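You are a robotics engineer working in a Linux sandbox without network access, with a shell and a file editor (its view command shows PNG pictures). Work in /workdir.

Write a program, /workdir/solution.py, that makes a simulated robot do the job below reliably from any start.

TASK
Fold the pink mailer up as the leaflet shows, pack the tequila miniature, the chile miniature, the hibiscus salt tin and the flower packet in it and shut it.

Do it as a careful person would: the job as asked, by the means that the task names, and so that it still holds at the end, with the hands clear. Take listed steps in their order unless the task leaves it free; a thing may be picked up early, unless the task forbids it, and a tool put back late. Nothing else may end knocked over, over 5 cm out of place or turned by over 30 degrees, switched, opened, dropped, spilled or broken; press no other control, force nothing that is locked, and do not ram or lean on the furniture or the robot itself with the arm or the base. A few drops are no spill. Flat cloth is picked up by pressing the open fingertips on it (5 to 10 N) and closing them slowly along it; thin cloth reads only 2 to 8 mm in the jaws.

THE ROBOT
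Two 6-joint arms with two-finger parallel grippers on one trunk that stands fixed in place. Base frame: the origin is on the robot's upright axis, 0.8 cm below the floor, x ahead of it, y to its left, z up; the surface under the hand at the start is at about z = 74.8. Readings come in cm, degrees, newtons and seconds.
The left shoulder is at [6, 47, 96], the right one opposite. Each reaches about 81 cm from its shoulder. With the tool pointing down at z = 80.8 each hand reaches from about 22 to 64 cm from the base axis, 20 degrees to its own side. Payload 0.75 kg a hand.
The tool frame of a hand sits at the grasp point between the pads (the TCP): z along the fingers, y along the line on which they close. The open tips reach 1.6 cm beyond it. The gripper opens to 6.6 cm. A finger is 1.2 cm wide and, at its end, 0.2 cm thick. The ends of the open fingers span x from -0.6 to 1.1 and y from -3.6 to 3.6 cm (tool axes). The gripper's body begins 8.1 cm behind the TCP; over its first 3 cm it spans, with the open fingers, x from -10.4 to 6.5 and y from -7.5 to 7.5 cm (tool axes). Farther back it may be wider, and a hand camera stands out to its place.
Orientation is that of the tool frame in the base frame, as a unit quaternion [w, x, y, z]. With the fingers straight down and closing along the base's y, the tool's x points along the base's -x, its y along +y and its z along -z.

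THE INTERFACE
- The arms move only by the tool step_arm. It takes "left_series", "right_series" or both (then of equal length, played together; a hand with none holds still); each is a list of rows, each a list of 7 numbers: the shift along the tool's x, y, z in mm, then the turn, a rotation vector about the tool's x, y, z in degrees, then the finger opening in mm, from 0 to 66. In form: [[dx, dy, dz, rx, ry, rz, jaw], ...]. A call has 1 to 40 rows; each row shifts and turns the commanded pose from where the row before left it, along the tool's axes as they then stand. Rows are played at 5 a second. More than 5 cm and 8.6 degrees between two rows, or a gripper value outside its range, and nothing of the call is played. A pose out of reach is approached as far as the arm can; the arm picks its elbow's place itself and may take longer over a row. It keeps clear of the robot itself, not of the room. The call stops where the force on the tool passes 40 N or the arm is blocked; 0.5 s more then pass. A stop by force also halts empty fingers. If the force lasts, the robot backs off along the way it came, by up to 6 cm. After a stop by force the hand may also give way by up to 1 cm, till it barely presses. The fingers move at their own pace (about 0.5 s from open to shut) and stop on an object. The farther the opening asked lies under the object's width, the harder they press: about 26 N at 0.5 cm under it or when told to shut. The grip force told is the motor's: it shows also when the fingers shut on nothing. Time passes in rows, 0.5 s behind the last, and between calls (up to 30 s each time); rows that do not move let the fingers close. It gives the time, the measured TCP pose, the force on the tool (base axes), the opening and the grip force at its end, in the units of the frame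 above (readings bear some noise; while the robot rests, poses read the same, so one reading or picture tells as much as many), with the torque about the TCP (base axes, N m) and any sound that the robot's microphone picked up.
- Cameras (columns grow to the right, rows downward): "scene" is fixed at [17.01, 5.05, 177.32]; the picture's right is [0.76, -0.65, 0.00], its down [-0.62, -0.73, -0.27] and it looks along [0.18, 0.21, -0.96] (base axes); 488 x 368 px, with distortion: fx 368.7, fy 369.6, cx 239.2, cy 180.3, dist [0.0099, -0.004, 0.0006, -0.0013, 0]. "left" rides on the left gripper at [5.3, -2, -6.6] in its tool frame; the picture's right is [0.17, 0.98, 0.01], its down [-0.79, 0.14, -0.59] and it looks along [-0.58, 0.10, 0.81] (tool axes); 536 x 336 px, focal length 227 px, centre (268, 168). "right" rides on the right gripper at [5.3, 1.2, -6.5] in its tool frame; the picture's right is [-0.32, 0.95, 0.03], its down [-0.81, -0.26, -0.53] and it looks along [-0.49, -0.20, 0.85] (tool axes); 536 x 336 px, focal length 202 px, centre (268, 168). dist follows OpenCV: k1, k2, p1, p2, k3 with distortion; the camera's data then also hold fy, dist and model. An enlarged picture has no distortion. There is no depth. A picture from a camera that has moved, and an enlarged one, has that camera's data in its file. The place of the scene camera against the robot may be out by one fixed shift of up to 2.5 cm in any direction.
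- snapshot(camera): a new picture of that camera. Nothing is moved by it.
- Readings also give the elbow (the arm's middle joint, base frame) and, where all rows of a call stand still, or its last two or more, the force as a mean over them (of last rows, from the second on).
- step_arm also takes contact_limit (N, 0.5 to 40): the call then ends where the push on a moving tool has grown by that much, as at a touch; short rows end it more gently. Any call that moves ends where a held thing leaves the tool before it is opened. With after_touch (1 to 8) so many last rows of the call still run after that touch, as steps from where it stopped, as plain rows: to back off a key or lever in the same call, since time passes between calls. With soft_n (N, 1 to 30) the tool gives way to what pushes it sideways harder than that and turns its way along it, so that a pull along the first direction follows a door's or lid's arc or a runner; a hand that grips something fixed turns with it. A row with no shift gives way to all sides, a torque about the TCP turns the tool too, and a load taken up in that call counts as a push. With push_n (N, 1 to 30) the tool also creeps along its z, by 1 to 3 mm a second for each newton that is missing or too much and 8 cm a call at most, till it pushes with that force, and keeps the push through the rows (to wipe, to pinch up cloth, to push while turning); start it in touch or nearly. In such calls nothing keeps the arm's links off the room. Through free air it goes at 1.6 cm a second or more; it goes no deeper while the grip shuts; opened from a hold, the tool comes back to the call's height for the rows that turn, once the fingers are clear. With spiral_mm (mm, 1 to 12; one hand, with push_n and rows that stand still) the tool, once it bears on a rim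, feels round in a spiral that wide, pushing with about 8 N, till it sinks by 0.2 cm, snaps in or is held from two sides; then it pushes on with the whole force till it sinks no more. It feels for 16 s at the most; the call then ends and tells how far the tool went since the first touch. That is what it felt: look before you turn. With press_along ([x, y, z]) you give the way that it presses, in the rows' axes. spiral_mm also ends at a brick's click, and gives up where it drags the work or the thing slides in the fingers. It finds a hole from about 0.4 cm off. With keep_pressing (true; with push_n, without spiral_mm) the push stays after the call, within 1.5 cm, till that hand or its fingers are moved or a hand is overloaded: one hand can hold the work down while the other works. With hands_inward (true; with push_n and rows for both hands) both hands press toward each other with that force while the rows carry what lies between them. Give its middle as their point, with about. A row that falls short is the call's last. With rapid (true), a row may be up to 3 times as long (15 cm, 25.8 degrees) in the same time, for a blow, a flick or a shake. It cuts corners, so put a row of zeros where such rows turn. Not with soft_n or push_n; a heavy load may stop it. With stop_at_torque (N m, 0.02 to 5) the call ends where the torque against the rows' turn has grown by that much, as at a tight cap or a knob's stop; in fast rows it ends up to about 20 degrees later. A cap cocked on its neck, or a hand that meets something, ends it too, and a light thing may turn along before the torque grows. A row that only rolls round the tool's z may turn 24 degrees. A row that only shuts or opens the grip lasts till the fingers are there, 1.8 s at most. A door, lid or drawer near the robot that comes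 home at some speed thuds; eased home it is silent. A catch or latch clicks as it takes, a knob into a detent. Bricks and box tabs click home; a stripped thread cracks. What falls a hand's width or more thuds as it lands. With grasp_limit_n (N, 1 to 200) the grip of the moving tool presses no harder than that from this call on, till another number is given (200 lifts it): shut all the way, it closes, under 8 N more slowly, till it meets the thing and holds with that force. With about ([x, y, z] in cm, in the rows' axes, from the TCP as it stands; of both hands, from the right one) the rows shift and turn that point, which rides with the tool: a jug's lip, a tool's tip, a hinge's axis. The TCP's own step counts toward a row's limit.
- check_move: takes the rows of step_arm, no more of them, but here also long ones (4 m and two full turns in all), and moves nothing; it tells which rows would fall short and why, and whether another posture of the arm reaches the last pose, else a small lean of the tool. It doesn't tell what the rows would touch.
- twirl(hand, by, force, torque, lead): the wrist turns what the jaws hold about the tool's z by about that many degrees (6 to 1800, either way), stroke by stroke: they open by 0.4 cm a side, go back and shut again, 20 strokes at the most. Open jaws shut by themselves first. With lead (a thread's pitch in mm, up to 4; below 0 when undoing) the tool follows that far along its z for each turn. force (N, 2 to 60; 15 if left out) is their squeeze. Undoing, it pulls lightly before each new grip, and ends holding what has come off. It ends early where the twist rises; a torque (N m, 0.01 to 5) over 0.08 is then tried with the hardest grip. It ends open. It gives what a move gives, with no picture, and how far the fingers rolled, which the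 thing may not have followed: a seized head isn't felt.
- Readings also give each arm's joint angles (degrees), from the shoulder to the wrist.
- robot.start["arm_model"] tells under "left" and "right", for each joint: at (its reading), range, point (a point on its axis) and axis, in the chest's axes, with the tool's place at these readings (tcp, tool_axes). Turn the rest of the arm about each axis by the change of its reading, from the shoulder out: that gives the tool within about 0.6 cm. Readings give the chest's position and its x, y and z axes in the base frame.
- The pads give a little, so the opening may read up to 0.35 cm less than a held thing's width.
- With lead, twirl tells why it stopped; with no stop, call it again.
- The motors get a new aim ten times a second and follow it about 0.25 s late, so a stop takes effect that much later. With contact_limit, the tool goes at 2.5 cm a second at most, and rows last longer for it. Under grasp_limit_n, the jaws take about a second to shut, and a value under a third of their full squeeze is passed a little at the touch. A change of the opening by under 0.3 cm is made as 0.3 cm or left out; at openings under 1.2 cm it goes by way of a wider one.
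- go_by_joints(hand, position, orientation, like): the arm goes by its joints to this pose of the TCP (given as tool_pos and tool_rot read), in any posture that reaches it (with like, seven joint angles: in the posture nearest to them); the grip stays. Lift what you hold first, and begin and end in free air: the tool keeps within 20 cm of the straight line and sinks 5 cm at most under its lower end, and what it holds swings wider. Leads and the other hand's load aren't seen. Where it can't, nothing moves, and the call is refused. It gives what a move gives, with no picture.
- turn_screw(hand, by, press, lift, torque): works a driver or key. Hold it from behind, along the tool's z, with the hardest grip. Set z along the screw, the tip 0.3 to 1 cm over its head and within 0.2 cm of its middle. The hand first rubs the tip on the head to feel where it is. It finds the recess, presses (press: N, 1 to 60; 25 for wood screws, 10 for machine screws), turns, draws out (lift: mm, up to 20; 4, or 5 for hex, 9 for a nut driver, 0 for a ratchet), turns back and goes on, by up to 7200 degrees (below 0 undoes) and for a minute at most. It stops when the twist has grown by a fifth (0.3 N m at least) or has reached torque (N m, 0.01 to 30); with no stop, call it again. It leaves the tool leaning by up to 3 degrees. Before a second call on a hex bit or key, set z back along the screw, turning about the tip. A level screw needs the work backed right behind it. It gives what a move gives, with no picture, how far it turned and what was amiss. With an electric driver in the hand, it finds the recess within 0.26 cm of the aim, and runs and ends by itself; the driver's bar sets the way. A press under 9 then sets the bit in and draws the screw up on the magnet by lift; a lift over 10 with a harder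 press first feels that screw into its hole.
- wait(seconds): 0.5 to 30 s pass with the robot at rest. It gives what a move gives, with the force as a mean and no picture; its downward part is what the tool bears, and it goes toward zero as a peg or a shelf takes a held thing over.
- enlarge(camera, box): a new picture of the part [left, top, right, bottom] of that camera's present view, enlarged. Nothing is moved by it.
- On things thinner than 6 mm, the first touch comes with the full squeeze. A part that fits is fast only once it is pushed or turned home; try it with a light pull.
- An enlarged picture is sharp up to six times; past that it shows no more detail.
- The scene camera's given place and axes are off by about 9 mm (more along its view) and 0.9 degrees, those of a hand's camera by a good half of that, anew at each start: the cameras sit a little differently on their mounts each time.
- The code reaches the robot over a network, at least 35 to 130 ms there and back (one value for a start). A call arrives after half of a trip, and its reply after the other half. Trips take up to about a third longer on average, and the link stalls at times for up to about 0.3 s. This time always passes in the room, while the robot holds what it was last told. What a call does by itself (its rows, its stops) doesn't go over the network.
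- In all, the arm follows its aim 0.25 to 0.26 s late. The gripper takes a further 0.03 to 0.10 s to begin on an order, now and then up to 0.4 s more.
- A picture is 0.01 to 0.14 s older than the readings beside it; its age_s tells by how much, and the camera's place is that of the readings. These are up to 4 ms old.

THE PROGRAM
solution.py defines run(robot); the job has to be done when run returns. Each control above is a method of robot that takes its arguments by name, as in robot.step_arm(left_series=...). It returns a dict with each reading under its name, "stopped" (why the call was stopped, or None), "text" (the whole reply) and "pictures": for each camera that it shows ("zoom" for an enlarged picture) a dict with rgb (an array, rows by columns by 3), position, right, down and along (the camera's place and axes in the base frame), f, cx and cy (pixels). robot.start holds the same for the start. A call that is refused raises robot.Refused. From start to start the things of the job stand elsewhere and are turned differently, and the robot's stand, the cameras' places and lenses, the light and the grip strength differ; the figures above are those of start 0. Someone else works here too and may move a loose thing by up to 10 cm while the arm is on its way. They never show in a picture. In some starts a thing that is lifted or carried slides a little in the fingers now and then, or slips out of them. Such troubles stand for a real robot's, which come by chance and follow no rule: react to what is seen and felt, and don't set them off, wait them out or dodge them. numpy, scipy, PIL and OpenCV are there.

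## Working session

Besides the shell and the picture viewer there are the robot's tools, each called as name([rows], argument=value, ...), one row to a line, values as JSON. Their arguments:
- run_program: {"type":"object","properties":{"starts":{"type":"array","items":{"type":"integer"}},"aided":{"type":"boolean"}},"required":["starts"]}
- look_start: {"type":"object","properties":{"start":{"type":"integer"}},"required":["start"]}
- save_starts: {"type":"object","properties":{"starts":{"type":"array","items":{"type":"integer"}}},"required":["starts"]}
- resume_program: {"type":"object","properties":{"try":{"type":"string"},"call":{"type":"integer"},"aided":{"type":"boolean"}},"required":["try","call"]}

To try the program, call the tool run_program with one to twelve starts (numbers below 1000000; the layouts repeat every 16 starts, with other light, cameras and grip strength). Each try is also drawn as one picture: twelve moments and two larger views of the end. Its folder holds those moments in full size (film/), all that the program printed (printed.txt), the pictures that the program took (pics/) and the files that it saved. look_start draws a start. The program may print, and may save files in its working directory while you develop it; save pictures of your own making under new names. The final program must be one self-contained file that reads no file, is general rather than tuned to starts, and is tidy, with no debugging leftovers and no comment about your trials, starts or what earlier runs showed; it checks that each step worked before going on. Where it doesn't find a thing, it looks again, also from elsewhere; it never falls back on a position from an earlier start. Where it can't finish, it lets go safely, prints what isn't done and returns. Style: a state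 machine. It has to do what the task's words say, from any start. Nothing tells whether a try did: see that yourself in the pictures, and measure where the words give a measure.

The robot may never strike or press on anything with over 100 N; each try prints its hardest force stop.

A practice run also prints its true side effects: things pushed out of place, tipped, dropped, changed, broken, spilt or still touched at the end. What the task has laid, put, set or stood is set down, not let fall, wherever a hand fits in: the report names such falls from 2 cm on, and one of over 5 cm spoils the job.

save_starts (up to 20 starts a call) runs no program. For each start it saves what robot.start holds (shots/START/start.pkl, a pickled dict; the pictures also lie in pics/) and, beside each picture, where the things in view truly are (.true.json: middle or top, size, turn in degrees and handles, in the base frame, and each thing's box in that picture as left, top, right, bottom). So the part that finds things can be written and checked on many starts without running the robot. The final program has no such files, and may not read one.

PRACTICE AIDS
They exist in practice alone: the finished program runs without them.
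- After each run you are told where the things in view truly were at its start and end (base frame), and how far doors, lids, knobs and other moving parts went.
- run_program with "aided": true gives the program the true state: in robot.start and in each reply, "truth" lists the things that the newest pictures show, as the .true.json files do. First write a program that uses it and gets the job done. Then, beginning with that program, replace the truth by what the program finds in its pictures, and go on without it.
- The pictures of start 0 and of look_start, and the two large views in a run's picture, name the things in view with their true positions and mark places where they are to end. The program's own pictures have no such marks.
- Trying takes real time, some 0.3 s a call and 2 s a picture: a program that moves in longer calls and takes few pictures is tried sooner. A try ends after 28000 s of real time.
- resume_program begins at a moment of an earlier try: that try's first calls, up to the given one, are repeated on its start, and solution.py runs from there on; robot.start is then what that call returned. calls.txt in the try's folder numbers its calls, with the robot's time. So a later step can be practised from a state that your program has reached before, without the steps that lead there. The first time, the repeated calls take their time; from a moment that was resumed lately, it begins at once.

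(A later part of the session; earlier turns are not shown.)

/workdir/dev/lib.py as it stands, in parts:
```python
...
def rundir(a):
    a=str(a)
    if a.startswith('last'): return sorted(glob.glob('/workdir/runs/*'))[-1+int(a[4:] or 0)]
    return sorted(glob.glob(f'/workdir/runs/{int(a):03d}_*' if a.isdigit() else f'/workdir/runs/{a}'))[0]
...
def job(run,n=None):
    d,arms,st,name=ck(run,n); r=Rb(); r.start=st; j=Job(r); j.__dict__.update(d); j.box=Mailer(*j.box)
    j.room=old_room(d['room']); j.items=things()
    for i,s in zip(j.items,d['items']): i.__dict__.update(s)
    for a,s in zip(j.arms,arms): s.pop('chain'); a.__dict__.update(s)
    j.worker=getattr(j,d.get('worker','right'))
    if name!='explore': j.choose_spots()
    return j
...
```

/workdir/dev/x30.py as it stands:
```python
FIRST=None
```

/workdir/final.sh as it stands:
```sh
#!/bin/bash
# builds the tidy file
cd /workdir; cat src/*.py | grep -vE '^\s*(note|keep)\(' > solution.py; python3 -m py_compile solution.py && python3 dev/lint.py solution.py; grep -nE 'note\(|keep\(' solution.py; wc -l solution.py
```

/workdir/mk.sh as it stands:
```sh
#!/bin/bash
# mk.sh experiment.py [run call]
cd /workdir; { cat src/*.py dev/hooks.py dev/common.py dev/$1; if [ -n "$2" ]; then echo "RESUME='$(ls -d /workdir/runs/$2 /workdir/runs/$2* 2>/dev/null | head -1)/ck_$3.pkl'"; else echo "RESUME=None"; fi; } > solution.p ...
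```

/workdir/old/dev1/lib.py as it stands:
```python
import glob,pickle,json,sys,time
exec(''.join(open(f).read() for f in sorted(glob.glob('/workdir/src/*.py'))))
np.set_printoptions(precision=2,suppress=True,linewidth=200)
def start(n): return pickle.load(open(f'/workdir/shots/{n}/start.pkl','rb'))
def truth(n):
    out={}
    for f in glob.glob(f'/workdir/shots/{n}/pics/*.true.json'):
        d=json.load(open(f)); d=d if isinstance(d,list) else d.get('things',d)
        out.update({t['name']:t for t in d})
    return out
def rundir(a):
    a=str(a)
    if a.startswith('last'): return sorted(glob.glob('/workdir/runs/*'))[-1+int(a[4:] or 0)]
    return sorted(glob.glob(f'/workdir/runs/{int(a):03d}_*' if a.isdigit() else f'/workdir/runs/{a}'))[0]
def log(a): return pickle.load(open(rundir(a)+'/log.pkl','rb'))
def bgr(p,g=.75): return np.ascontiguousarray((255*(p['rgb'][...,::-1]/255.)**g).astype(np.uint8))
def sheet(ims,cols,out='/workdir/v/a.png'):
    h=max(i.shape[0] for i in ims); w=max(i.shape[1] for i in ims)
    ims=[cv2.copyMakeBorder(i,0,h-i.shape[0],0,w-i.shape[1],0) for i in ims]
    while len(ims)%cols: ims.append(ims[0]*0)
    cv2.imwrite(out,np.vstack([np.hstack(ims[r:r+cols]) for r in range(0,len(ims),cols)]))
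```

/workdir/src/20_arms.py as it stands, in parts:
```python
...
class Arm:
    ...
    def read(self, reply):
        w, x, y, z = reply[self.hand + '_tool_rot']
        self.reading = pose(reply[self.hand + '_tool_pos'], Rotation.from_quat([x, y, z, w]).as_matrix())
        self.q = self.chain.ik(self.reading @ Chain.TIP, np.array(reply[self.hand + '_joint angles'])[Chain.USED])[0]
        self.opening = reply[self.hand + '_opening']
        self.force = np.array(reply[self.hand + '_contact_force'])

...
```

run_program(starts=[240], aided=true)

```text
start 240: the program ran to its end; ended at 99 s after 42 calls; force stops 0; side effects: none; picture: runs/098_start240/film.png
truly, at the start (base frame, cm): pink mailer middle [42.5, 23.2, 75.0], turned 86.0 degrees; tequila miniature middle [30.9, -17.4, 75.7], turned 110.0 degrees; pink mailer inside top [42.1, 23.2, 75.1], turned 86.0 degrees; chile miniature middle [24.7, 41.4, 75.7], turned 115.0 degrees; hibiscus salt tin middle [53.7, -7.2, 75.7], turned 24.0 degrees; flower packet middle [60.6, 41.6, 75.8], turned -106.0 degrees; pink mailer left back ear middle [32.8, 11.8, 75.0], turned to 0.0 degrees (shut 90.0, open 0.0); pink mailer left lid wing middle [23.9, 13.6, 75.0], turned to 0.0 degrees (shut 90.0, open 0.0); pink mailer left inner wall middle [41.0, 3.6, 75.0], turned to 0.0 degrees (shut 90.0, open 0.0); pink mailer left wall top middle [41.3, 6.9, 75.0], turned to 0.0 degrees (shut 90.0, open 0.0); pink mailer left outer wall middle [41.5, 10.3, 75.0], turned to -0.0 degrees (shut 90.0, open 0.0); pink mailer right back ear middle [34.6, 35.9, 75.0], turned to 0.0 degrees (shut 90.0, open 0.0); pink mailer right lid wing middle [25.5, 35.4, 75.0], turned to 0.0 degrees (shut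 90.0, open 0.0); pink mailer back wall middle [33.5, 23.8, 75.0], turned to -0.0 degrees (shut 90.0, open 0.0); pink mailer lid middle [24.8, 24.5, 75.0], turned to -0.0 degrees (shut 90.0, open 0.0); pink mailer left front ear middle [50.4, 10.5, 75.0], turned to -0.0 degrees (shut 90.0, open 0.0)
truly, at the end (base frame, cm): pink mailer middle [42.5, 23.2, 75.0], turned 86.0 degrees; tequila miniature middle [30.9, -17.4, 75.7], turned 110.0 degrees; pink mailer inside top [42.1, 23.2, 75.1], turned 86.0 degrees; chile miniature middle [24.7, 41.4, 75.7], turned 115.0 degrees; hibiscus salt tin middle [53.7, -7.2, 75.7], turned 24.0 degrees; flower packet middle [60.6, 41.6, 75.8], turned -106.0 degrees; pink mailer right back ear middle [34.6, 35.9, 75.0], turned to 0.0 degrees (shut 90.0, open 0.0); pink mailer right inner wall middle [43.9, 42.8, 75.0], turned to 0.0 degrees (shut 90.0, open 0.0); pink mailer right wall top middle [43.7, 39.4, 75.0], turned to 0.0 degrees (shut 90.0, open 0.0); pink mailer right outer wall middle [43.4, 36.1, 75.0], turned to -0.0 degrees (shut 90.0, open 0.0); pink mailer right lid wing middle [25.5, 35.4, 75.0], turned to 0.0 degrees (shut 90.0, open 0.0); pink mailer back wall middle [33.5, 23.8, 75.0], turned to -0.0 degrees (shut 90.0, open 0.0); pink mailer right front ear middle [52.1, 34.6, 75.0], turned to -0.0 degrees (shut 90.0, open 0.0); pink mailer lid middle [24.8, 24.5, 75.0], turned to -0.0 degrees (shut 90.0, open 0.0); pink mailer tuck flap middle [16.4, 25.1, 75.0], turned to -0.0 degrees (shut 90.0, open 0.0); vodka bottle middle [35.6, -57.5, 93.0], turned -47.0 degrees
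truly, parts that move: pink mailer left back ear turns from 90 (shut) to 0 (open) degrees: 0 at the start, 0 to 0 on the way, 0 at the end; pink mailer left lid wing turns from 90 (shut) to 0 (open) degrees: 0 at the start, 0 to 0 on the way, 0 at the end; pink mailer left inner wall turns from 90 (shut) to 0 (open) degrees: 0 at the start, 0 to 0 on the way, 0 at the end; pink mailer left wall top turns from 90 (shut) to 0 (open) degrees: 0 at the start, 0 to 0 on the way, 0 at the end; pink mailer left outer wall turns from 90 (shut) to 0 (open) degrees: -0 at the start, -0 to -0 on the way, -0 at the end; pink mailer right back ear turns from 90 (shut) to 0 (open) degrees: 0 at the start, 0 to 0 on the way, 0 at the end; pink mailer right lid wing turns from 90 (shut) to 0 (open) degrees: 0 at the start, 0 to 0 on the way, 0 at the end; pink mailer back wall turns from 90 (shut) to 0 (open) degrees: -0 at the start, -0 to -0 on the way, -0 at the end
```

```bash
cd /workdir && cat > /tmp/q.py <<'E'
exec(open('/workdir/dev/lib.py').read())
r='last'; M=pickle.load(open(rundir(r)+'/mot.pkl','rb'))
for m in M:
    m=m[0] if m[0]['n']<=21 else m[1]
    print(m['n'],'q2',m['q'][2].round(),'dq',(m['q']-m['q0']).round()[:5],'lag',(m['cmd']-m['q'])[:5].round(1))
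j=job(r); print(*[f'{a.play} {a.bias}' for a in j.arms])
E
python3 /tmp/q.py | sed 's/  */ /g'; head -4 $(ls -d runs/* | tail -1)/out.txt
```

```text
1 q2 105.0 dq [-14. 3. -2. 0. -4.] lag [-0.1 0.3 -0.9 0. 0.5]
3 q2 118.0 dq [ 60. 26. 13. -48. -43.] lag [ 0.3 0.2 0.3 0.5 -0.5]
4 q2 118.0 dq [0. 0. 0. 0. 0.] lag [ 0.3 0.2 0.3 0.5 -0.5]
6 q2 103.0 dq [-40. 15. -15. 101. 3.] lag [ 0.1 0.3 -0.6 0.5 0.1]
8 q2 74.0 dq [ 3. 14. -29. -29. 37.] lag [ 0.5 -0. 0.1 0.2 -0.4]
10 q2 104.0 dq [ 11. -31. 30. -29. -22.] lag [ 0.2 -1.4 0.8 0.2 -0.2]
12 q2 24.0 dq [ 22. 50. -80. -5. 50.] lag [ 0.1 -1.3 2.1 0.5 -1.3]
14 q2 141.0 dq [-52. -61. 117. 69. -65.] lag [-0. -0.5 0.4 0.2 -0.3]
16 q2 145.0 dq [ 39. -1. 4. -111. -19.] lag [ 0.8 -0.5 0.4 0.1 -0.2]
18 q2 67.0 dq [ 21. 48. -78. 21. 51.] lag [ 0.5 -0.4 -0.2 0.6 0.1]
20 q2 95.0 dq [-36. -22. 28. 15. -8.] lag [-0.1 -1.4 1.3 0.3 -0.9]
22 q2 101.0 dq [0. 0. 0. 0. 0.] lag [ 0.7 0.2 -0.3 -0.7 0.3]
23 q2 94.0 dq [ -1. 42. -6. 36. -35.] lag [-0.3 0.4 -0.5 -0.2 -0.1]
25 q2 57.0 dq [ 7. 22. -37. -10. -11.] lag [ 0.2 0. 0.5 0.2 -0.9]
27 q2 28.0 dq [ 17. 10. -30. -61. 44.] lag [ 0.1 0.3 -0.2 -0.1 -0. ]
29 q2 50.0 dq [-29. -12. 22. 50. 6.] lag [-0.1 -0.9 0.2 -0.1 0.1]
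31 q2 115.0 dq [ 19. -39. 65. -30. -63.] lag [ 0.2 -0.3 0.3 -0.2 -0.4]
33 q2 78.0 dq [ 0. 21. -37. 8. 37.] lag [ 0.1 0.7 -0.9 0.1 0.5]
35 q2 104.0 dq [-28. -15. 25. 47. -24.] lag [ 0.2 -0.7 -0.1 -1.2 -0.2]
37 q2 85.0 dq [ 42. 20. -18. -96. 1.] lag [-0.1 0.5 -0. -0.8 -0.3]
39 q2 47.0 dq [-27. 12. -39. 85. 19.] lag [-0.1 0.3 -0.1 0.1 -0.3]
41 q2 100.0 dq [ -0. -63. 54. -31. 26.] lag [ 0.9 0.3 -0.2 -0.5 0.5]
[0.24 0.58 0.43 0.12 0.15 0.52] [ 0.2 -0.51 0.18 0.3 -0.27 -0.08] [0.12 0.55 0.25 0.1 0.21 0.31] [ 0.03 -0.14 -0.01 -0.22 -0.16 0.2 ]
cal [42.28 23.59 75.04  0.    0.   86.13] [1.1 2.2 1.4 1.4 2.  1.3 2.2 1.6 1.5]
cal [42.3  23.62 75.04  0.    0.   86.17] [1.1 2.3 1.4 1.4 2.  1.3 2.1 1.6 1.6]
cal [42.22 23.45 74.88  0.    0.   86.12] [0.5 1.8 1.6 1.4 1.8 1.4 1.8 2.7 1.2 1.3 1.4 1.  1.5 1.4 1.4 1.2 1.2 1.5]
cal [42.22 23.45 74.88  0.    0.   86.12] [0.5 1.8 1.6 1.4 1.8 1.4 1.9 2.7 1.2 1.3 1.4 1.  1.5 1.4 1.4 1.2 1.1 1.6]
```

```bash
cd /workdir && mkdir -p old/v12 && cp src/* old/v12/ && ./final.sh && ./mk.sh x30.py; df -h /workdir | tail -1
```

```text
unused function run
unused global run
attribute box ravel 1362
2303 solution.py
/dev/vda        252G   24G   58G  30% /
```

run_program(starts=[248,249,250,251,252,253,254,255,256,257,258,259], aided=true)

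```text
start 248: the program ran to its end; ended at 1108 s after 663 calls; force stops 0; side effects: none; picture: runs/099_start248/film.png
truly, at the start (base frame, cm): pink mailer middle [36.3, 20.8, 74.6], turned -95.0 degrees; tequila miniature middle [40.8, 56.2, 75.4], turned -6.0 degrees; pink mailer inside top [36.7, 20.8, 74.7], turned -95.0 degrees; chile miniature middle [40.5, -20.8, 75.4], turned 90.0 degrees; hibiscus salt tin middle [39.1, 45.4, 75.3], turned 4.0 degrees; flower packet middle [24.4, -10.6, 75.3], turned 65.0 degrees; pink mailer right front ear middle [26.4, 9.5, 74.6], turned to -0.0 degrees (shut 90.0, open 0.0); pink mailer right wall top middle [34.8, 4.6, 74.6], turned to 0.0 degrees (shut 90.0, open 0.0); pink mailer right inner wall middle [34.6, 1.3, 74.6], turned to 0.0 degrees (shut 90.0, open 0.0); pink mailer right outer wall middle [35.1, 8.0, 74.6], turned to -0.0 degrees (shut 90.0, open 0.0); pink mailer left inner wall middle [38.0, 40.4, 74.6], turned to 0.0 degrees (shut 90.0, open 0.0); pink mailer left wall top middle [37.7, 37.1, 74.6], turned to 0.0 degrees (shut 90.0, open 0.0); pink mailer right back ear middle [44.0, 8.0, 74.6], turned to 0.0 degrees (shut 90.0, open 0.0); pink mailer front wall middle [27.4, 21.6, 74.6], turned to 0.0 degrees (shut 90.0, open 0.0); pink mailer left outer wall middle [37.4, 33.7, 74.6], turned to -0.0 degrees (shut 90.0, open 0.0); pink mailer left front ear middle [28.5, 33.7, 74.6], turned to -0.0 degrees (shut 90.0, open 0.0)
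truly, at the end (base frame, cm): pink mailer middle [37.7, 6.8, 74.6], turned -92.0 degrees; pink mailer left wall top middle [38.0, 16.3, 80.7], turned to 90.7 degrees (shut 90.0, open 0.0); pink mailer right wall top middle [37.4, -2.8, 80.7], turned to 87.8 degrees (shut 90.0, open 0.0); pink mailer left outer wall middle [38.0, 16.6, 77.6], turned to 89.5 degrees (shut 90.0, open 0.0); pink mailer left lid wing middle [38.0, 15.5, 78.2], turned to 89.0 degrees (shut 90.0, open 0.0); pink mailer left inner wall middle [38.0, 15.9, 77.7], turned to 88.7 degrees (shut 90.0, open 0.0); pink mailer right outer wall middle [37.4, -3.1, 77.6], turned to 89.5 degrees (shut 90.0, open 0.0); pink mailer right lid wing middle [37.4, -2.0, 78.2], turned to 89.0 degrees (shut 90.0, open 0.0); pink mailer right inner wall middle [37.4, -2.4, 77.7], turned to 91.5 degrees (shut 90.0, open 0.0); vodka bottle middle [45.0, -51.9, 92.4], turned -49.0 degrees; pink mailer lid middle [37.7, 6.8, 80.4], turned to 91.1 degrees (shut 90.0, open 0.0); pink mailer front wall middle [31.7, 7.0, 77.6], turned to 89.1 degrees (shut 90.0, open 0.0); pink mailer tuck flap middle [32.0, 6.9, 77.5], turned to 88.5 degrees (shut 90.0, open 0.0)
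truly, parts that move: pink mailer right front ear turns from 90 (shut) to 0 (open) degrees: -0 at the start, -17.9 to 153.6 on the way, 89.5 at the end; pink mailer right wall top turns from 90 (shut) to 0 (open) degrees: 0 at the start, -1.4 to 98.9 on the way, 87.8 at the end; pink mailer right inner wall turns from 90 (shut) to 0 (open) degrees: 0 at the start, 0 to 108.2 on the way, 91.5 at the end; pink mailer right outer wall turns from 90 (shut) to 0 (open) degrees: -0 at the start, -0 to 90.4 on the way, 89.5 at the end; pink mailer left inner wall turns from 90 (shut) to 0 (open) degrees: 0 at the start, 0 to 104 on the way, 88.7 at the end; pink mailer left wall top turns from 90 (shut) to 0 (open) degrees: 0 at the start, 0 to 99.3 on the way, 90.7 at the end; pink mailer right back ear turns from 90 (shut) to 0 (open) degrees: 0 at the start, -17.3 to 143.6 on the way, 89.5 at the end; pink mailer front wall turns from 90 (shut) to 0 (open) degrees: 0 at the start, 0 to 144.2 on the way, 89.1 at the end
pack: the hibiscus salt tin is not where it was

start 249: the program ran to its end; ended at 1191 s after 668 calls; force stops 0; side effects: none; picture: runs/099_start249/film.png
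truly, at the start (base frame, cm): pink mailer middle [31.8, 16.8, 74.4], turned -39.0 degrees; tequila miniature middle [22.1, 50.1, 75.2], turned 34.0 degrees; pink mailer inside top [32.1, 17.1, 74.5], turned -39.0 degrees; chile miniature middle [27.6, -9.7, 75.2], turned -47.0 degrees; hibiscus salt tin middle [40.2, 48.9, 75.1], turned 177.0 degrees; flower packet middle [42.7, -13.9, 75.2], turned -4.0 degrees; pink mailer right front ear middle [35.7, 2.3, 74.4], turned to -0.0 degrees (shut 90.0, open 0.0); pink mailer front wall middle [26.2, 9.8, 74.4], turned to 0.0 degrees (shut 90.0, open 0.0); pink mailer left lid wing middle [34.5, 37.5, 74.4], turned to 0.0 degrees (shut 90.0, open 0.0); pink mailer right outer wall middle [41.9, 8.7, 74.4], turned to -0.0 degrees (shut 90.0, open 0.0); pink mailer right wall top middle [44.5, 6.6, 74.4], turned to 0.0 degrees (shut 90.0, open 0.0); pink mailer right inner wall middle [47.1, 4.5, 74.4], turned to 0.0 degrees (shut 90.0, open 0.0); pink mailer tuck flap middle [48.2, 37.2, 74.4], turned to -0.0 degrees (shut 90.0, open 0.0); pink mailer left front ear middle [16.8, 17.5, 74.4], turned to -0.0 degrees (shut 90.0, open 0.0); pink mailer left back ear middle [27.9, 31.2, 74.4], turned to 0.0 degrees (shut 90.0, open 0.0); pink mailer lid middle [42.9, 30.6, 74.4], turned to -0.0 degrees (shut 90.0, open 0.0)
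truly, at the end (base frame, cm): pink mailer middle [36.6, 6.9, 74.4], turned -95.0 degrees; pink mailer right wall top middle [35.7, -2.6, 80.5], turned to 79.6 degrees (shut 90.0, open 0.0); pink mailer left wall top middle [37.4, 16.4, 80.5], turned to 87.9 degrees (shut 90.0, open 0.0); vodka bottle middle [44.0, -48.4, 92.4], turned -101.0 degrees; pink mailer right front ear middle [32.4, -2.3, 77.3], turned to 89.5 degrees (shut 90.0, open 0.0); pink mailer left front ear middle [34.1, 16.7, 77.3], turned to 89.5 degrees (shut 90.0, open 0.0); pink mailer right outer wall middle [35.7, -2.9, 77.4], turned to 89.6 degrees (shut 90.0, open 0.0); pink mailer left outer wall middle [37.4, 16.7, 77.4], turned to 89.5 degrees (shut 90.0, open 0.0); pink mailer right lid wing middle [35.8, -1.8, 78.0], turned to 89.0 degrees (shut 90.0, open 0.0); pink mailer right inner wall middle [35.8, -2.2, 77.6], turned to 99.6 degrees (shut 90.0, open 0.0); pink mailer left lid wing middle [37.3, 15.6, 78.0], turned to 89.0 degrees (shut 90.0, open 0.0); pink mailer left inner wall middle [37.3, 16.0, 77.5], turned to 91.4 degrees (shut 90.0, open 0.0); dry vermouth bottle middle [58.1, -50.0, 112.9], turned -136.0 degrees; pink mailer lid middle [36.6, 6.9, 80.2], turned to 91.1 degrees (shut 90.0, open 0.0); pink mailer front wall middle [30.6, 7.4, 77.4], turned to 89.1 degrees (shut 90.0, open 0.0); pink mailer tuck flap middle [30.9, 7.4, 77.3], turned to 88.5 degrees (shut 90.0, open 0.0)
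truly, parts that move: pink mailer right front ear turns from 90 (shut) to 0 (open) degrees: -0 at the start, -10.8 to 152.2 on the way, 89.5 at the end; pink mailer front wall turns from 90 (shut) to 0 (open) degrees: 0 at the start, 0 to 141.4 on the way, 89.1 at the end; pink mailer left lid wing turns from 90 (shut) to 0 (open) degrees: 0 at the start, 0 to 89.2 on the way, 89 at the end; pink mailer right outer wall turns from 90 (shut) to 0 (open) degrees: -0 at the start, -0 to 90.4 on the way, 89.6 at the end; pink mailer right wall top turns from 90 (shut) to 0 (open) degrees: 0 at the start, -4.3 to 93.3 on the way, 79.6 at the end; pink mailer right inner wall turns from 90 (shut) to 0 (open) degrees: 0 at the start, 0 to 111.4 on the way, 99.6 at the end; pink mailer tuck flap turns from 90 (shut) to 0 (open) degrees: -0 at the start, -12.6 to 124.6 on the way, 88.5 at the end; pink mailer left front ear turns from 90 (shut) to 0 (open) degrees: -0 at the start, -10.8 to 149.5 on the way, 89.5 at the end
pack: the tequila miniature is not where it was
pack: the tequila miniature is not where it was

start 250: the program ran to its end; ended at 1170 s after 654 calls; force stops 1, the hardest at 40 N; side effects: none; picture: runs/099_start250/film.png
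truly, at the start (base frame, cm): pink mailer middle [30.3, 8.0, 74.7], turned -76.0 degrees; tequila miniature middle [53.4, 36.9, 75.3], turned 51.0 degrees; pink mailer inside top [30.7, 8.1, 74.8], turned -76.0 degrees; chile miniature middle [51.8, -7.4, 75.3], turned -161.0 degrees; hibiscus salt tin middle [52.5, -20.4, 75.4], turned 7.0 degrees; flower packet middle [42.0, 55.5, 75.4], turned -126.0 degrees; pink mailer right wall top middle [34.2, -7.8, 74.7], turned to 0.0 degrees (shut 90.0, open 0.0); pink mailer right outer wall middle [33.4, -4.5, 74.7], turned to -0.0 degrees (shut 90.0, open 0.0); pink mailer right inner wall middle [35.0, -11.0, 74.7], turned to 0.0 degrees (shut 90.0, open 0.0); pink mailer right back ear middle [41.8, -1.6, 74.7], turned to 0.0 degrees (shut 90.0, open 0.0); pink mailer right front ear middle [24.6, -5.9, 74.7], turned to -0.0 degrees (shut 90.0, open 0.0); pink mailer left back ear middle [35.9, 21.9, 74.7], turned to 0.0 degrees (shut 90.0, open 0.0); pink mailer left inner wall middle [25.6, 27.0, 74.7], turned to 0.0 degrees (shut 90.0, open 0.0); pink mailer left wall top middle [26.4, 23.8, 74.7], turned to 0.0 degrees (shut 90.0, open 0.0); pink mailer left outer wall middle [27.2, 20.5, 74.7], turned to -0.0 degrees (shut 90.0, open 0.0); pink mailer back wall middle [39.0, 10.2, 74.7], turned to -0.0 degrees (shut 90.0, open 0.0)
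truly, at the end (base frame, cm): pink mailer middle [36.7, 7.2, 74.7], turned -97.0 degrees; pink mailer left wall top middle [37.9, 16.7, 80.8], turned to 80.4 degrees (shut 90.0, open 0.0); vodka bottle middle [37.6, -50.7, 92.3], turned -128.0 degrees; pink mailer right wall top middle [35.5, -2.2, 80.8], turned to 89.0 degrees (shut 90.0, open 0.0); pink mailer left front ear middle [34.6, 17.1, 77.6], turned to 89.5 degrees (shut 90.0, open 0.0); pink mailer left outer wall middle [37.9, 17.0, 77.7], turned to 89.6 degrees (shut 90.0, open 0.0); pink mailer left inner wall middle [37.9, 16.3, 77.9], turned to 98.8 degrees (shut 90.0, open 0.0); pink mailer right outer wall middle [35.5, -2.6, 77.7], turned to 89.5 degrees (shut 90.0, open 0.0); pink mailer right lid wing middle [35.7, -1.5, 78.3], turned to 89.0 degrees (shut 90.0, open 0.0); pink mailer right inner wall middle [35.6, -1.8, 77.8], turned to 90.3 degrees (shut 90.0, open 0.0); dry vermouth bottle middle [55.6, -54.4, 113.0], turned -114.0 degrees; pink mailer lid middle [36.8, 7.2, 80.5], turned to 91.1 degrees (shut 90.0, open 0.0)
truly, parts that move: pink mailer right wall top turns from 90 (shut) to 0 (open) degrees: 0 at the start, 0 to 98.5 on the way, 89 at the end; pink mailer right outer wall turns from 90 (shut) to 0 (open) degrees: -0 at the start, -0 to 90.5 on the way, 89.5 at the end; pink mailer right inner wall turns from 90 (shut) to 0 (open) degrees: 0 at the start, 0 to 109.2 on the way, 90.3 at the end; pink mailer right back ear turns from 90 (shut) to 0 (open) degrees: 0 at the start, -11.6 to 139.1 on the way, 89.5 at the end; pink mailer right front ear turns from 90 (shut) to 0 (open) degrees: -0 at the start, -12.2 to 152.4 on the way, 89.5 at the end; pink mailer left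 back ear turns from 90 (shut) to 0 (open) degrees: 0 at the start, -11.6 to 140.5 on the way, 89.5 at the end; pink mailer left inner wall turns from 90 (shut) to 0 (open) degrees: 0 at the start, 0 to 107.7 on the way, 98.8 at the end; pink mailer left wall top turns from 90 (shut) to 0 (open) degrees: 0 at the start, 0 to 98.8 on the way, 80.4 at the end
clear: the chile miniature is not where it was
clear: the chile miniature is not where it was
place: stopped in row 11 (left hand): the force on the tool passed its limit at 40 N (the readings are from after the stop); the commanded pose is now the measured one
pack: the flower packet is not between the fingers

start 251: the program ran to its end; ended at 1177 s after 687 calls; force stops 2, the hardest at 40 N; side effects: none; picture: runs/099_start251/film.png
truly, at the start (base frame, cm): pink mailer middle [30.4, 18.6, 74.7], turned -87.0 degrees; tequila miniature middle [25.1, -8.3, 75.5], turned -39.0 degrees; pink mailer inside top [30.8, 18.6, 74.9], turned -87.0 degrees; chile miniature middle [52.3, 38.9, 75.5], turned -131.0 degrees; hibiscus salt tin middle [29.4, 48.6, 75.4], turned 3.0 degrees; flower packet middle [42.2, -1.4, 75.5], turned -102.0 degrees; pink mailer right wall top middle [31.2, 2.3, 74.7], turned to 0.0 degrees (shut 90.0, open 0.0); pink mailer right inner wall middle [31.3, -1.0, 74.7], turned to 0.0 degrees (shut 90.0, open 0.0); pink mailer right outer wall middle [31.0, 5.7, 74.7], turned to -0.0 degrees (shut 90.0, open 0.0); pink mailer right front ear middle [22.2, 6.1, 74.7], turned to -0.0 degrees (shut 90.0, open 0.0); pink mailer right back ear middle [39.8, 6.9, 74.7], turned to 0.0 degrees (shut 90.0, open 0.0); pink mailer left inner wall middle [29.5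, 38.2, 74.7], turned to 0.0 degrees (shut 90.0, open 0.0); pink mailer left wall top middle [29.7, 34.8, 74.7], turned to 0.0 degrees (shut 90.0, open 0.0); pink mailer front wall middle [21.5, 18.2, 74.7], turned to 0.0 degrees (shut 90.0, open 0.0); pink mailer left outer wall middle [29.8, 31.5, 74.7], turned to -0.0 degrees (shut 90.0, open 0.0); pink mailer left back ear middle [38.7, 31.1, 74.7], turned to 0.0 degrees (shut 90.0, open 0.0)
truly, at the end (base frame, cm): pink mailer middle [37.2, 6.9, 74.7], turned -93.0 degrees; pink mailer left wall top middle [37.8, 16.4, 80.9], turned to 84.2 degrees (shut 90.0, open 0.0); pink mailer right wall top middle [36.7, -2.6, 80.9], turned to 85.5 degrees (shut 90.0, open 0.0); pink mailer left outer wall middle [37.8, 16.7, 77.8], turned to 89.6 degrees (shut 90.0, open 0.0); pink mailer left inner wall middle [37.8, 16.0, 77.9], turned to 95.1 degrees (shut 90.0, open 0.0); pink mailer right outer wall middle [36.7, -2.9, 77.8], turned to 89.6 degrees (shut 90.0, open 0.0); pink mailer right lid wing middle [36.8, -1.8, 78.3], turned to 89.0 degrees (shut 90.0, open 0.0); pink mailer right inner wall middle [36.7, -2.2, 77.9], turned to 93.8 degrees (shut 90.0, open 0.0); vodka bottle middle [46.3, -51.3, 93.0], turned -53.0 degrees; pink mailer lid middle [37.3, 6.9, 80.6], turned to 91.1 degrees (shut 90.0, open 0.0); pink mailer front wall middle [31.3, 7.2, 77.7], turned to 89.2 degrees (shut 90.0, open 0.0); pink mailer tuck flap middle [31.6, 7.2, 77.6], turned to 88.5 degrees (shut 90.0, open 0.0)
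truly, parts that move: pink mailer right wall top turns from 90 (shut) to 0 (open) degrees: 0 at the start, 0 to 98.3 on the way, 85.5 at the end; pink mailer right inner wall turns from 90 (shut) to 0 (open) degrees: 0 at the start, 0 to 110.6 on the way, 93.8 at the end; pink mailer right outer wall turns from 90 (shut) to 0 (open) degrees: -0 at the start, -0 to 90.4 on the way, 89.6 at the end; pink mailer right front ear turns from 90 (shut) to 0 (open) degrees: -0 at the start, -11.9 to 147.5 on the way, 89.5 at the end; pink mailer right back ear turns from 90 (shut) to 0 (open) degrees: 0 at the start, -17 to 140.3 on the way, 89.5 at the end; pink mailer left inner wall turns from 90 (shut) to 0 (open) degrees: 0 at the start, 0 to 109.7 on the way, 95.1 at the end; pink mailer left wall top turns from 90 (shut) to 0 (open) degrees: 0 at the start, -4.2 to 98.6 on the way, 84.2 at the end; pink mailer front wall turns from 90 (shut) to 0 (open) degrees: 0 at the start, 0 to 142 on the way, 89.2 at the end
place: stopped in row 1 (left hand): the force on the tool passed its limit at 40 N (the readings are from after the stop); the commanded pose is now the measured one
recovering: a pose is out of reach
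place: stopped in row 7 (left hand): the force on the tool passed its limit at 40 N (the readings are from after the stop); the commanded pose is now the measured one

start 252: the program ran to its end; ended at 1131 s after 636 calls; force stops 0; side effects: none; picture: runs/099_start252/film.png
truly, at the start (base frame, cm): pink mailer middle [29.5, 22.6, 73.9], turned -102.0 degrees; tequila miniature middle [43.6, -15.3, 74.7], turned -51.0 degrees; pink mailer inside top [29.9, 22.5, 74.1], turned -102.0 degrees; chile miniature middle [34.0, -3.0, 74.7], turned -6.0 degrees; hibiscus salt tin middle [52.9, 36.3, 74.7], turned -37.0 degrees; flower packet middle [40.4, 50.2, 74.7], turned 56.0 degrees; pink mailer right wall top middle [26.1, 6.7, 73.9], turned to 0.0 degrees (shut 90.0, open 0.0); pink mailer right inner wall middle [25.5, 3.4, 73.9], turned to 0.0 degrees (shut 90.0, open 0.0); pink mailer right outer wall middle [26.9, 10.0, 73.9], turned to -0.0 degrees (shut 90.0, open 0.0); pink mailer right back ear middle [35.6, 8.9, 73.9], turned to 0.0 degrees (shut 90.0, open 0.0); pink mailer right front ear middle [18.4, 12.6, 73.9], turned to -0.0 degrees (shut 90.0, open 0.0); pink mailer right lid wing middle [44.7, 8.2, 73.9], turned to 0.0 degrees (shut 90.0, open 0.0); pink mailer back wall middle [38.3, 20.8, 73.9], turned to -0.0 degrees (shut 90.0, open 0.0); pink mailer left outer wall middle [32.2, 35.2, 73.9], turned to -0.0 degrees (shut 90.0, open 0.0); pink mailer left wall top middle [32.9, 38.6, 73.9], turned to 0.0 degrees (shut 90.0, open 0.0); pink mailer left front ear middle [23.4, 36.3, 73.9], turned to -0.0 degrees (shut 90.0, open 0.0)
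truly, at the end (base frame, cm): pink mailer middle [36.9, 6.7, 73.9], turned -101.0 degrees; pink mailer left wall top middle [38.7, 16.0, 80.1], turned to 83.2 degrees (shut 90.0, open 0.0); pink mailer right wall top middle [35.1, -2.7, 80.0], turned to 91.8 degrees (shut 90.0, open 0.0); vodka bottle middle [35.5, -53.5, 91.9], turned -85.0 degrees; pink mailer left front ear middle [35.4, 16.7, 76.9], turned to 89.5 degrees (shut 90.0, open 0.0); pink mailer left outer wall middle [38.8, 16.4, 77.0], turned to 89.6 degrees (shut 90.0, open 0.0); pink mailer right outer wall middle [35.0, -3.0, 77.0], turned to 89.6 degrees (shut 90.0, open 0.0); pink mailer left inner wall middle [38.6, 15.7, 77.1], turned to 96.1 degrees (shut 90.0, open 0.0); pink mailer right lid wing middle [35.3, -1.9, 77.6], turned to 89.0 degrees (shut 90.0, open 0.0); pink mailer right inner wall middle [35.2, -2.3, 77.0], turned to 87.6 degrees (shut 90.0, open 0.0); pink mailer lid middle [36.9, 6.7, 79.8], turned to 91.1 degrees (shut 90.0, open 0.0); dry vermouth bottle middle [57.9, -52.8, 111.1], turned -139.0 degrees
truly, parts that move: pink mailer right wall top turns from 90 (shut) to 0 (open) degrees: 0 at the start, 0 to 99.1 on the way, 91.8 at the end; pink mailer right inner wall turns from 90 (shut) to 0 (open) degrees: 0 at the start, 0 to 106.4 on the way, 87.6 at the end; pink mailer right outer wall turns from 90 (shut) to 0 (open) degrees: -0 at the start, -0 to 90.4 on the way, 89.6 at the end; pink mailer right back ear turns from 90 (shut) to 0 (open) degrees: 0 at the start, -19.3 to 141.3 on the way, 89.5 at the end; pink mailer right front ear turns from 90 (shut) to 0 (open) degrees: -0 at the start, -18.4 to 153.1 on the way, 89.5 at the end; pink mailer right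 lid wing turns from 90 (shut) to 0 (open) degrees: 0 at the start, -0.1 to 89.5 on the way, 89 at the end; pink mailer back wall turns from 90 (shut) to 0 (open) degrees: -0 at the start, -0.3 to 144.5 on the way, 91.2 at the end; pink mailer left outer wall turns from 90 (shut) to 0 (open) degrees: -0 at the start, -0 to 90.4 on the way, 89.6 at the end

start 253: the program ran to its end; ended at 1067 s after 635 calls; force stops 0; side effects: none; picture: runs/099_start253/film.png
truly, at the start (base frame, cm): pink mailer middle [48.4, 13.1, 73.4], turned 38.0 degrees; tequila miniature middle [31.2, -11.7, 74.1], turned 154.0 degrees; pink mailer inside top [48.1, 13.5, 73.5], turned 38.0 degrees; chile miniature middle [51.3, 44.7, 74.1], turned -52.0 degrees; hibiscus salt tin middle [51.3, -16.3, 74.1], turned -93.0 degrees; flower packet middle [36.2, 45.8, 74.1], turned 24.0 degrees; pink mailer left inner wall middle [32.9, 1.0, 73.4], turned to 0.0 degrees (shut 90.0, open 0.0); pink mailer left wall top middle [35.5, 3.1, 73.4], turned to 0.0 degrees (shut 90.0, open 0.0); pink mailer left outer wall middle [38.2, 5.2, 73.4], turned to -0.0 degrees (shut 90.0, open 0.0); pink mailer left back ear middle [33.4, 12.6, 73.4], turned to 0.0 degrees (shut 90.0, open 0.0); pink mailer tuck flap middle [32.2, 33.7, 73.4], turned to -0.0 degrees (shut 90.0, open 0.0); pink mailer left front ear middle [44.3, -1.3, 73.4], turned to -0.0 degrees (shut 90.0, open 0.0); pink mailer lid middle [37.4, 27.1, 73.4], turned to -0.0 degrees (shut 90.0, open 0.0); pink mailer left lid wing middle [28.7, 20.4, 73.4], turned to 0.0 degrees (shut 90.0, open 0.0); pink mailer right lid wing middle [46.0, 33.9, 73.4], turned to 0.0 degrees (shut 90.0, open 0.0);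 pink mailer back wall middle [42.8, 20.2, 73.4], turned to -0.0 degrees (shut 90.0, open 0.0)
truly, at the end (base frame, cm): pink mailer middle [38.0, 5.9, 73.4], turned -96.0 degrees; pink mailer right wall top middle [37.0, -3.6, 79.5], turned to 86.1 degrees (shut 90.0, open 0.0); pink mailer left wall top middle [39.0, 15.3, 79.5], turned to 80.4 degrees (shut 90.0, open 0.0); pink mailer right outer wall middle [36.9, -3.9, 76.4], turned to 89.6 degrees (shut 90.0, open 0.0); pink mailer left front ear middle [35.7, 15.7, 76.3], turned to 89.5 degrees (shut 90.0, open 0.0); pink mailer right lid wing middle [37.1, -2.8, 77.0], turned to 89.0 degrees (shut 90.0, open 0.0); pink mailer left outer wall middle [39.1, 15.6, 76.4], turned to 89.6 degrees (shut 90.0, open 0.0); pink mailer right inner wall middle [37.0, -3.2, 76.5], turned to 93.3 degrees (shut 90.0, open 0.0); pink mailer left inner wall middle [39.0, 14.9, 76.6], turned to 98.8 degrees (shut 90.0, open 0.0); vodka bottle middle [42.9, -56.2, 91.6], turned -156.0 degrees; pink mailer lid middle [38.0, 5.8, 79.2], turned to 91.1 degrees (shut 90.0, open 0.0)
truly, parts that move: pink mailer left inner wall turns from 90 (shut) to 0 (open) degrees: 0 at the start, 0 to 109.4 on the way, 98.8 at the end; pink mailer left wall top turns from 90 (shut) to 0 (open) degrees: 0 at the start, 0 to 98.3 on the way, 80.4 at the end; pink mailer left outer wall turns from 90 (shut) to 0 (open) degrees: -0 at the start, -0 to 90.4 on the way, 89.6 at the end; pink mailer left back ear turns from 90 (shut) to 0 (open) degrees: 0 at the start, -16.5 to 136.3 on the way, 89.5 at the end; pink mailer tuck flap turns from 90 (shut) to 0 (open) degrees: -0 at the start, -11.8 to 122.4 on the way, 88.5 at the end; pink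 mailer left front ear turns from 90 (shut) to 0 (open) degrees: -0 at the start, -15 to 150.2 on the way, 89.5 at the end; pink mailer lid turns from 90 (shut) to 0 (open) degrees: -0 at the start, -23.2 to 91.1 on the way, 91.1 at the end; pink mailer left lid wing turns from 90 (shut) to 0 (open) degrees: 0 at the start, -1.8 to 89.2 on the way, 89 at the end
pack: the flower packet is not where it was
pack: the flower packet is not where it was

start 254: the program ran to its end; ended at 1033 s after 604 calls; force stops 0; side effects: none; picture: runs/099_start254/film.png
truly, at the start (base frame, cm): pink mailer middle [34.9, 19.8, 74.2], turned -85.0 degrees; tequila miniature middle [38.5, -9.8, 74.9], turned -103.0 degrees; pink mailer inside top [35.3, 19.8, 74.3], turned -85.0 degrees; chile miniature middle [27.8, -14.3, 74.9], turned 0.0 degrees; hibiscus salt tin middle [51.9, 41.4, 75.0], turned 97.0 degrees; flower packet middle [33.3, 49.5, 75.0], turned 95.0 degrees; pink mailer right front ear middle [27.1, 7.0, 74.2], turned to -0.0 degrees (shut 90.0, open 0.0); pink mailer right wall top middle [36.2, 3.6, 74.2], turned to 0.0 degrees (shut 90.0, open 0.0); pink mailer right inner wall middle [36.5, 0.3, 74.2], turned to 0.0 degrees (shut 90.0, open 0.0); pink mailer right outer wall middle [36.0, 7.0, 74.2], turned to -0.0 degrees (shut 90.0, open 0.0); pink mailer left inner wall middle [33.3, 39.4, 74.2], turned to 0.0 degrees (shut 90.0, open 0.0); pink mailer left wall top middle [33.6, 36.0, 74.2], turned to 0.0 degrees (shut 90.0, open 0.0); pink mailer front wall middle [26.0, 19.1, 74.2], turned to 0.0 degrees (shut 90.0, open 0.0); pink mailer left outer wall middle [33.9, 32.7, 74.2], turned to -0.0 degrees (shut 90.0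, open 0.0); pink mailer right back ear middle [44.7, 8.5, 74.2], turned to 0.0 degrees (shut 90.0, open 0.0); pink mailer left front ear middle [25.1, 31.2, 74.2], turned to -0.0 degrees (shut 90.0, open 0.0)
truly, at the end (base frame, cm): pink mailer middle [37.4, 6.8, 74.2], turned -99.0 degrees; pink mailer right wall top middle [35.9, -2.6, 80.3], turned to 81.6 degrees (shut 90.0, open 0.0); pink mailer left wall top middle [38.9, 16.2, 80.3], turned to 83.4 degrees (shut 90.0, open 0.0); pink mailer right outer wall middle [35.8, -2.9, 77.3], turned to 89.6 degrees (shut 90.0, open 0.0); pink mailer right lid wing middle [36.0, -1.9, 77.8], turned to 89.0 degrees (shut 90.0, open 0.0); pink mailer right inner wall middle [36.0, -2.2, 77.4], turned to 97.7 degrees (shut 90.0, open 0.0); pink mailer left outer wall middle [38.9, 16.5, 77.3], turned to 89.6 degrees (shut 90.0, open 0.0); pink mailer left inner wall middle [38.8, 15.8, 77.4], turned to 95.9 degrees (shut 90.0, open 0.0); vodka bottle middle [48.6, -53.7, 93.6], turned -95.0 degrees; pink mailer lid middle [37.4, 6.8, 80.0], turned to 91.1 degrees (shut 90.0, open 0.0)
truly, parts that move: pink mailer right front ear turns from 90 (shut) to 0 (open) degrees: -0 at the start, -13.7 to 153.1 on the way, 89.5 at the end; pink mailer right wall top turns from 90 (shut) to 0 (open) degrees: 0 at the start, 0 to 97.5 on the way, 81.6 at the end; pink mailer right inner wall turns from 90 (shut) to 0 (open) degrees: 0 at the start, 0 to 99.8 on the way, 97.7 at the end; pink mailer right outer wall turns from 90 (shut) to 0 (open) degrees: -0 at the start, -0 to 90.4 on the way, 89.6 at the end; pink mailer left inner wall turns from 90 (shut) to 0 (open) degrees: 0 at the start, 0 to 109.4 on the way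, 95.9 at the end; pink mailer left wall top turns from 90 (shut) to 0 (open) degrees: 0 at the start, -1.5 to 98.7 on the way, 83.4 at the end; pink mailer front wall turns from 90 (shut) to 0 (open) degrees: 0 at the start, 0 to 142.8 on the way, 89.2 at the end; pink mailer left outer wall turns from 90 (shut) to 0 (open) degrees: -0 at the start, -0 to 90.3 on the way, 89.6 at the end

start 255: the program ran to its end; ended at 1034 s after 586 calls; force stops 0; side effects: none; picture: runs/099_start255/film.png
truly, at the start (base frame, cm): pink mailer middle [29.7, 21.7, 73.9], turned -90.0 degrees; tequila miniature middle [26.6, 51.1, 74.7], turned -84.0 degrees; pink mailer inside top [30.1, 21.7, 74.0], turned -90.0 degrees; chile miniature middle [33.6, -13.4, 74.7], turned -150.0 degrees; hibiscus salt tin middle [50.9, 48.4, 74.6], turned 25.0 degrees; flower packet middle [23.0, -11.1, 74.6], turned -52.0 degrees; pink mailer left inner wall middle [29.8, 41.3, 73.9], turned to 0.0 degrees (shut 90.0, open 0.0); pink mailer right inner wall middle [29.5, 2.1, 73.9], turned to 0.0 degrees (shut 90.0, open 0.0); pink mailer right wall top middle [29.6, 5.4, 73.9], turned to 0.0 degrees (shut 90.0, open 0.0); pink mailer left wall top middle [29.8, 38.0, 73.9], turned to 0.0 degrees (shut 90.0, open 0.0); pink mailer right outer wall middle [29.6, 8.8, 73.9], turned to -0.0 degrees (shut 90.0, open 0.0); pink mailer left back ear middle [38.6, 33.7, 73.9], turned to 0.0 degrees (shut 90.0, open 0.0); pink mailer left outer wall middle [29.8, 34.6, 73.9], turned to -0.0 degrees (shut 90.0, open 0.0); pink mailer right front ear middle [20.8, 9.6, 73.9], turned to -0.0 degrees (shut 90.0, open 0.0); pink mailer right back ear middle [38.4,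 9.5, 73.9], turned to 0.0 degrees (shut 90.0, open 0.0); pink mailer left lid wing middle [47.6, 32.5, 73.9], turned to 0.0 degrees (shut 90.0, open 0.0)
truly, at the end (base frame, cm): pink mailer middle [37.5, 6.0, 73.9], turned -97.0 degrees; vodka bottle middle [42.5, -48.1, 92.0], turned -125.0 degrees; pink mailer right wall top middle [36.4, -3.4, 80.0], turned to 86.5 degrees (shut 90.0, open 0.0); dry vermouth bottle middle [56.2, -44.3, 111.7], turned -110.0 degrees; pink mailer left wall top middle [38.7, 15.5, 80.0], turned to 88.0 degrees (shut 90.0, open 0.0); pink mailer right outer wall middle [36.3, -3.8, 76.9], turned to 89.6 degrees (shut 90.0, open 0.0); pink mailer right lid wing middle [36.5, -2.6, 77.5], turned to 89.0 degrees (shut 90.0, open 0.0); pink mailer right inner wall middle [36.4, -3.0, 77.0], turned to 92.8 degrees (shut 90.0, open 0.0); pink mailer left outer wall middle [38.7, 15.8, 76.9], turned to 89.5 degrees (shut 90.0, open 0.0); pink mailer left lid wing middle [38.6, 14.7, 77.5], turned to 89.0 degrees (shut 90.0, open 0.0); pink mailer left inner wall middle [38.6, 15.1, 77.0], turned to 91.3 degrees (shut 90.0, open 0.0); pink mailer lid middle [37.5, 6.0, 79.7], turned to 91.1 degrees (shut 90.0, open 0.0); pink mailer front wall middle [31.6, 6.7, 76.9], turned to 89.1 degrees (shut 90.0, open 0.0)
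truly, parts that move: pink mailer left inner wall turns from 90 (shut) to 0 (open) degrees: 0 at the start, 0 to 107.2 on the way, 91.3 at the end; pink mailer right inner wall turns from 90 (shut) to 0 (open) degrees: 0 at the start, -3.9 to 109.4 on the way, 92.8 at the end; pink mailer right wall top turns from 90 (shut) to 0 (open) degrees: 0 at the start, 0 to 98.8 on the way, 86.5 at the end; pink mailer left wall top turns from 90 (shut) to 0 (open) degrees: 0 at the start, 0 to 99.4 on the way, 88 at the end; pink mailer right outer wall turns from 90 (shut) to 0 (open) degrees: -0 at the start, -0 to 90.5 on the way, 89.6 at the end; pink mailer left back ear turns from 90 (shut) to 0 (open) degrees: 0 at the start, -17.6 to 146.3 on the way, 89.5 at the end; pink mailer left outer wall turns from 90 (shut) to 0 (open) degrees: -0 at the start, -0 to 90.4 on the way, 89.5 at the end; pink mailer right front ear turns from 90 (shut) to 0 (open) degrees: -0 at the start, -14.6 to 153.6 on the way, 89.5 at the end

start 256: the program ran to its end; ended at 1172 s after 673 calls; force stops 1, the hardest at 40 N; side effects: none; picture: runs/099_start256/film.png
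truly, at the start (base frame, cm): pink mailer middle [42.5, 23.2, 75.0], turned 86.0 degrees; tequila miniature middle [30.9, -17.4, 75.7], turned 110.0 degrees; pink mailer inside top [42.1, 23.2, 75.1], turned 86.0 degrees; chile miniature middle [24.7, 41.4, 75.7], turned 115.0 degrees; hibiscus salt tin middle [53.8, -7.2, 75.7], turned 24.0 degrees; flower packet middle [60.6, 41.7, 75.8], turned -106.0 degrees; pink mailer left inner wall middle [41.0, 3.6, 75.0], turned to 0.0 degrees (shut 90.0, open 0.0); pink mailer left wall top middle [41.3, 7.0, 75.0], turned to 0.0 degrees (shut 90.0, open 0.0); pink mailer left back ear middle [32.8, 11.8, 75.0], turned to 0.0 degrees (shut 90.0, open 0.0); pink mailer left outer wall middle [41.5, 10.3, 75.0], turned to -0.0 degrees (shut 90.0, open 0.0); pink mailer right back ear middle [34.5, 35.9, 75.0], turned to 0.0 degrees (shut 90.0, open 0.0); pink mailer right wall top middle [43.6, 39.5, 75.0], turned to 0.0 degrees (shut 90.0, open 0.0); pink mailer right outer wall middle [43.4, 36.1, 75.0], turned to -0.0 degrees (shut 90.0, open 0.0); pink mailer right inner wall middle [43.9, 42.8, 75.0], turned to 0.0 degrees (shut 90.0, open 0.0); pink mailer left lid wing middle [23.9, 13.6, 75.0], turned to 0.0 degrees (shut 90.0, open 0.0); pink mailer left front ear middle [50.4, 10.5, 75.0], turned to -0.0 degrees (shut 90.0, open 0.0)
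truly, at the end (base frame, cm): pink mailer middle [38.2, 6.1, 75.0], turned -97.0 degrees; pink mailer right wall top middle [37.0, -3.3, 81.1], turned to 91.3 degrees (shut 90.0, open 0.0); pink mailer left wall top middle [39.4, 15.6, 81.1], turned to 83.8 degrees (shut 90.0, open 0.0); pink mailer right front ear middle [33.7, -2.9, 77.9], turned to 89.5 degrees (shut 90.0, open 0.0); pink mailer left outer wall middle [39.5, 15.9, 78.1], turned to 89.6 degrees (shut 90.0, open 0.0); pink mailer right outer wall middle [36.9, -3.6, 78.1], turned to 89.6 degrees (shut 90.0, open 0.0); pink mailer right lid wing middle [37.1, -2.5, 78.6], turned to 89.0 degrees (shut 90.0, open 0.0); pink mailer left lid wing middle [39.3, 14.8, 78.6], turned to 89.0 degrees (shut 90.0, open 0.0); pink mailer right inner wall middle [37.0, -2.9, 78.1], turned to 88.1 degrees (shut 90.0, open 0.0); pink mailer left inner wall middle [39.4, 15.2, 78.2], turned to 95.5 degrees (shut 90.0, open 0.0); vodka bottle middle [35.6, -57.5, 93.0], turned -47.0 degrees; pink mailer lid middle [38.2, 6.1, 80.8], turned to 91.1 degrees (shut 90.0, open 0.0); pink mailer front wall middle [32.3, 6.9, 78.0], turned to 89.2 degrees (shut 90.0, open 0.0); pink mailer tuck flap middle [32.6, 6.9, 77.9], turned to 88.5 degrees (shut 90.0, open 0.0)
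truly, parts that move: pink mailer left inner wall turns from 90 (shut) to 0 (open) degrees: 0 at the start, 0 to 110.5 on the way, 95.5 at the end; pink mailer left wall top turns from 90 (shut) to 0 (open) degrees: 0 at the start, 0 to 98.8 on the way, 83.8 at the end; pink mailer left back ear turns from 90 (shut) to 0 (open) degrees: 0 at the start, -19.6 to 149.3 on the way, 89.5 at the end; pink mailer left outer wall turns from 90 (shut) to 0 (open) degrees: -0 at the start, -0 to 90.3 on the way, 89.6 at the end; pink mailer right back ear turns from 90 (shut) to 0 (open) degrees: 0 at the start, -19.6 to 146.4 on the way, 89.5 at the end; pink mailer right wall top turns from 90 (shut) to 0 (open) degrees: 0 at the start, 0 to 98.7 on the way, 91.3 at the end; pink mailer right outer wall turns from 90 (shut) to 0 (open) degrees: -0 at the start, -0 to 90.4 on the way, 89.6 at the end; pink mailer right inner wall turns from 90 (shut) to 0 (open) degrees: 0 at the start, 0 to 110.6 on the way, 88.1 at the end
place: stopped in row 5 (left hand): the force on the tool passed its limit at 40 N (the readings are from after the stop); the commanded pose is now the measured one
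pack: the flower packet is not where it was

start 257: the program ran to its end; ended at 1053 s after 619 calls; force stops 0; side effects: none; picture: runs/099_start257/film.png
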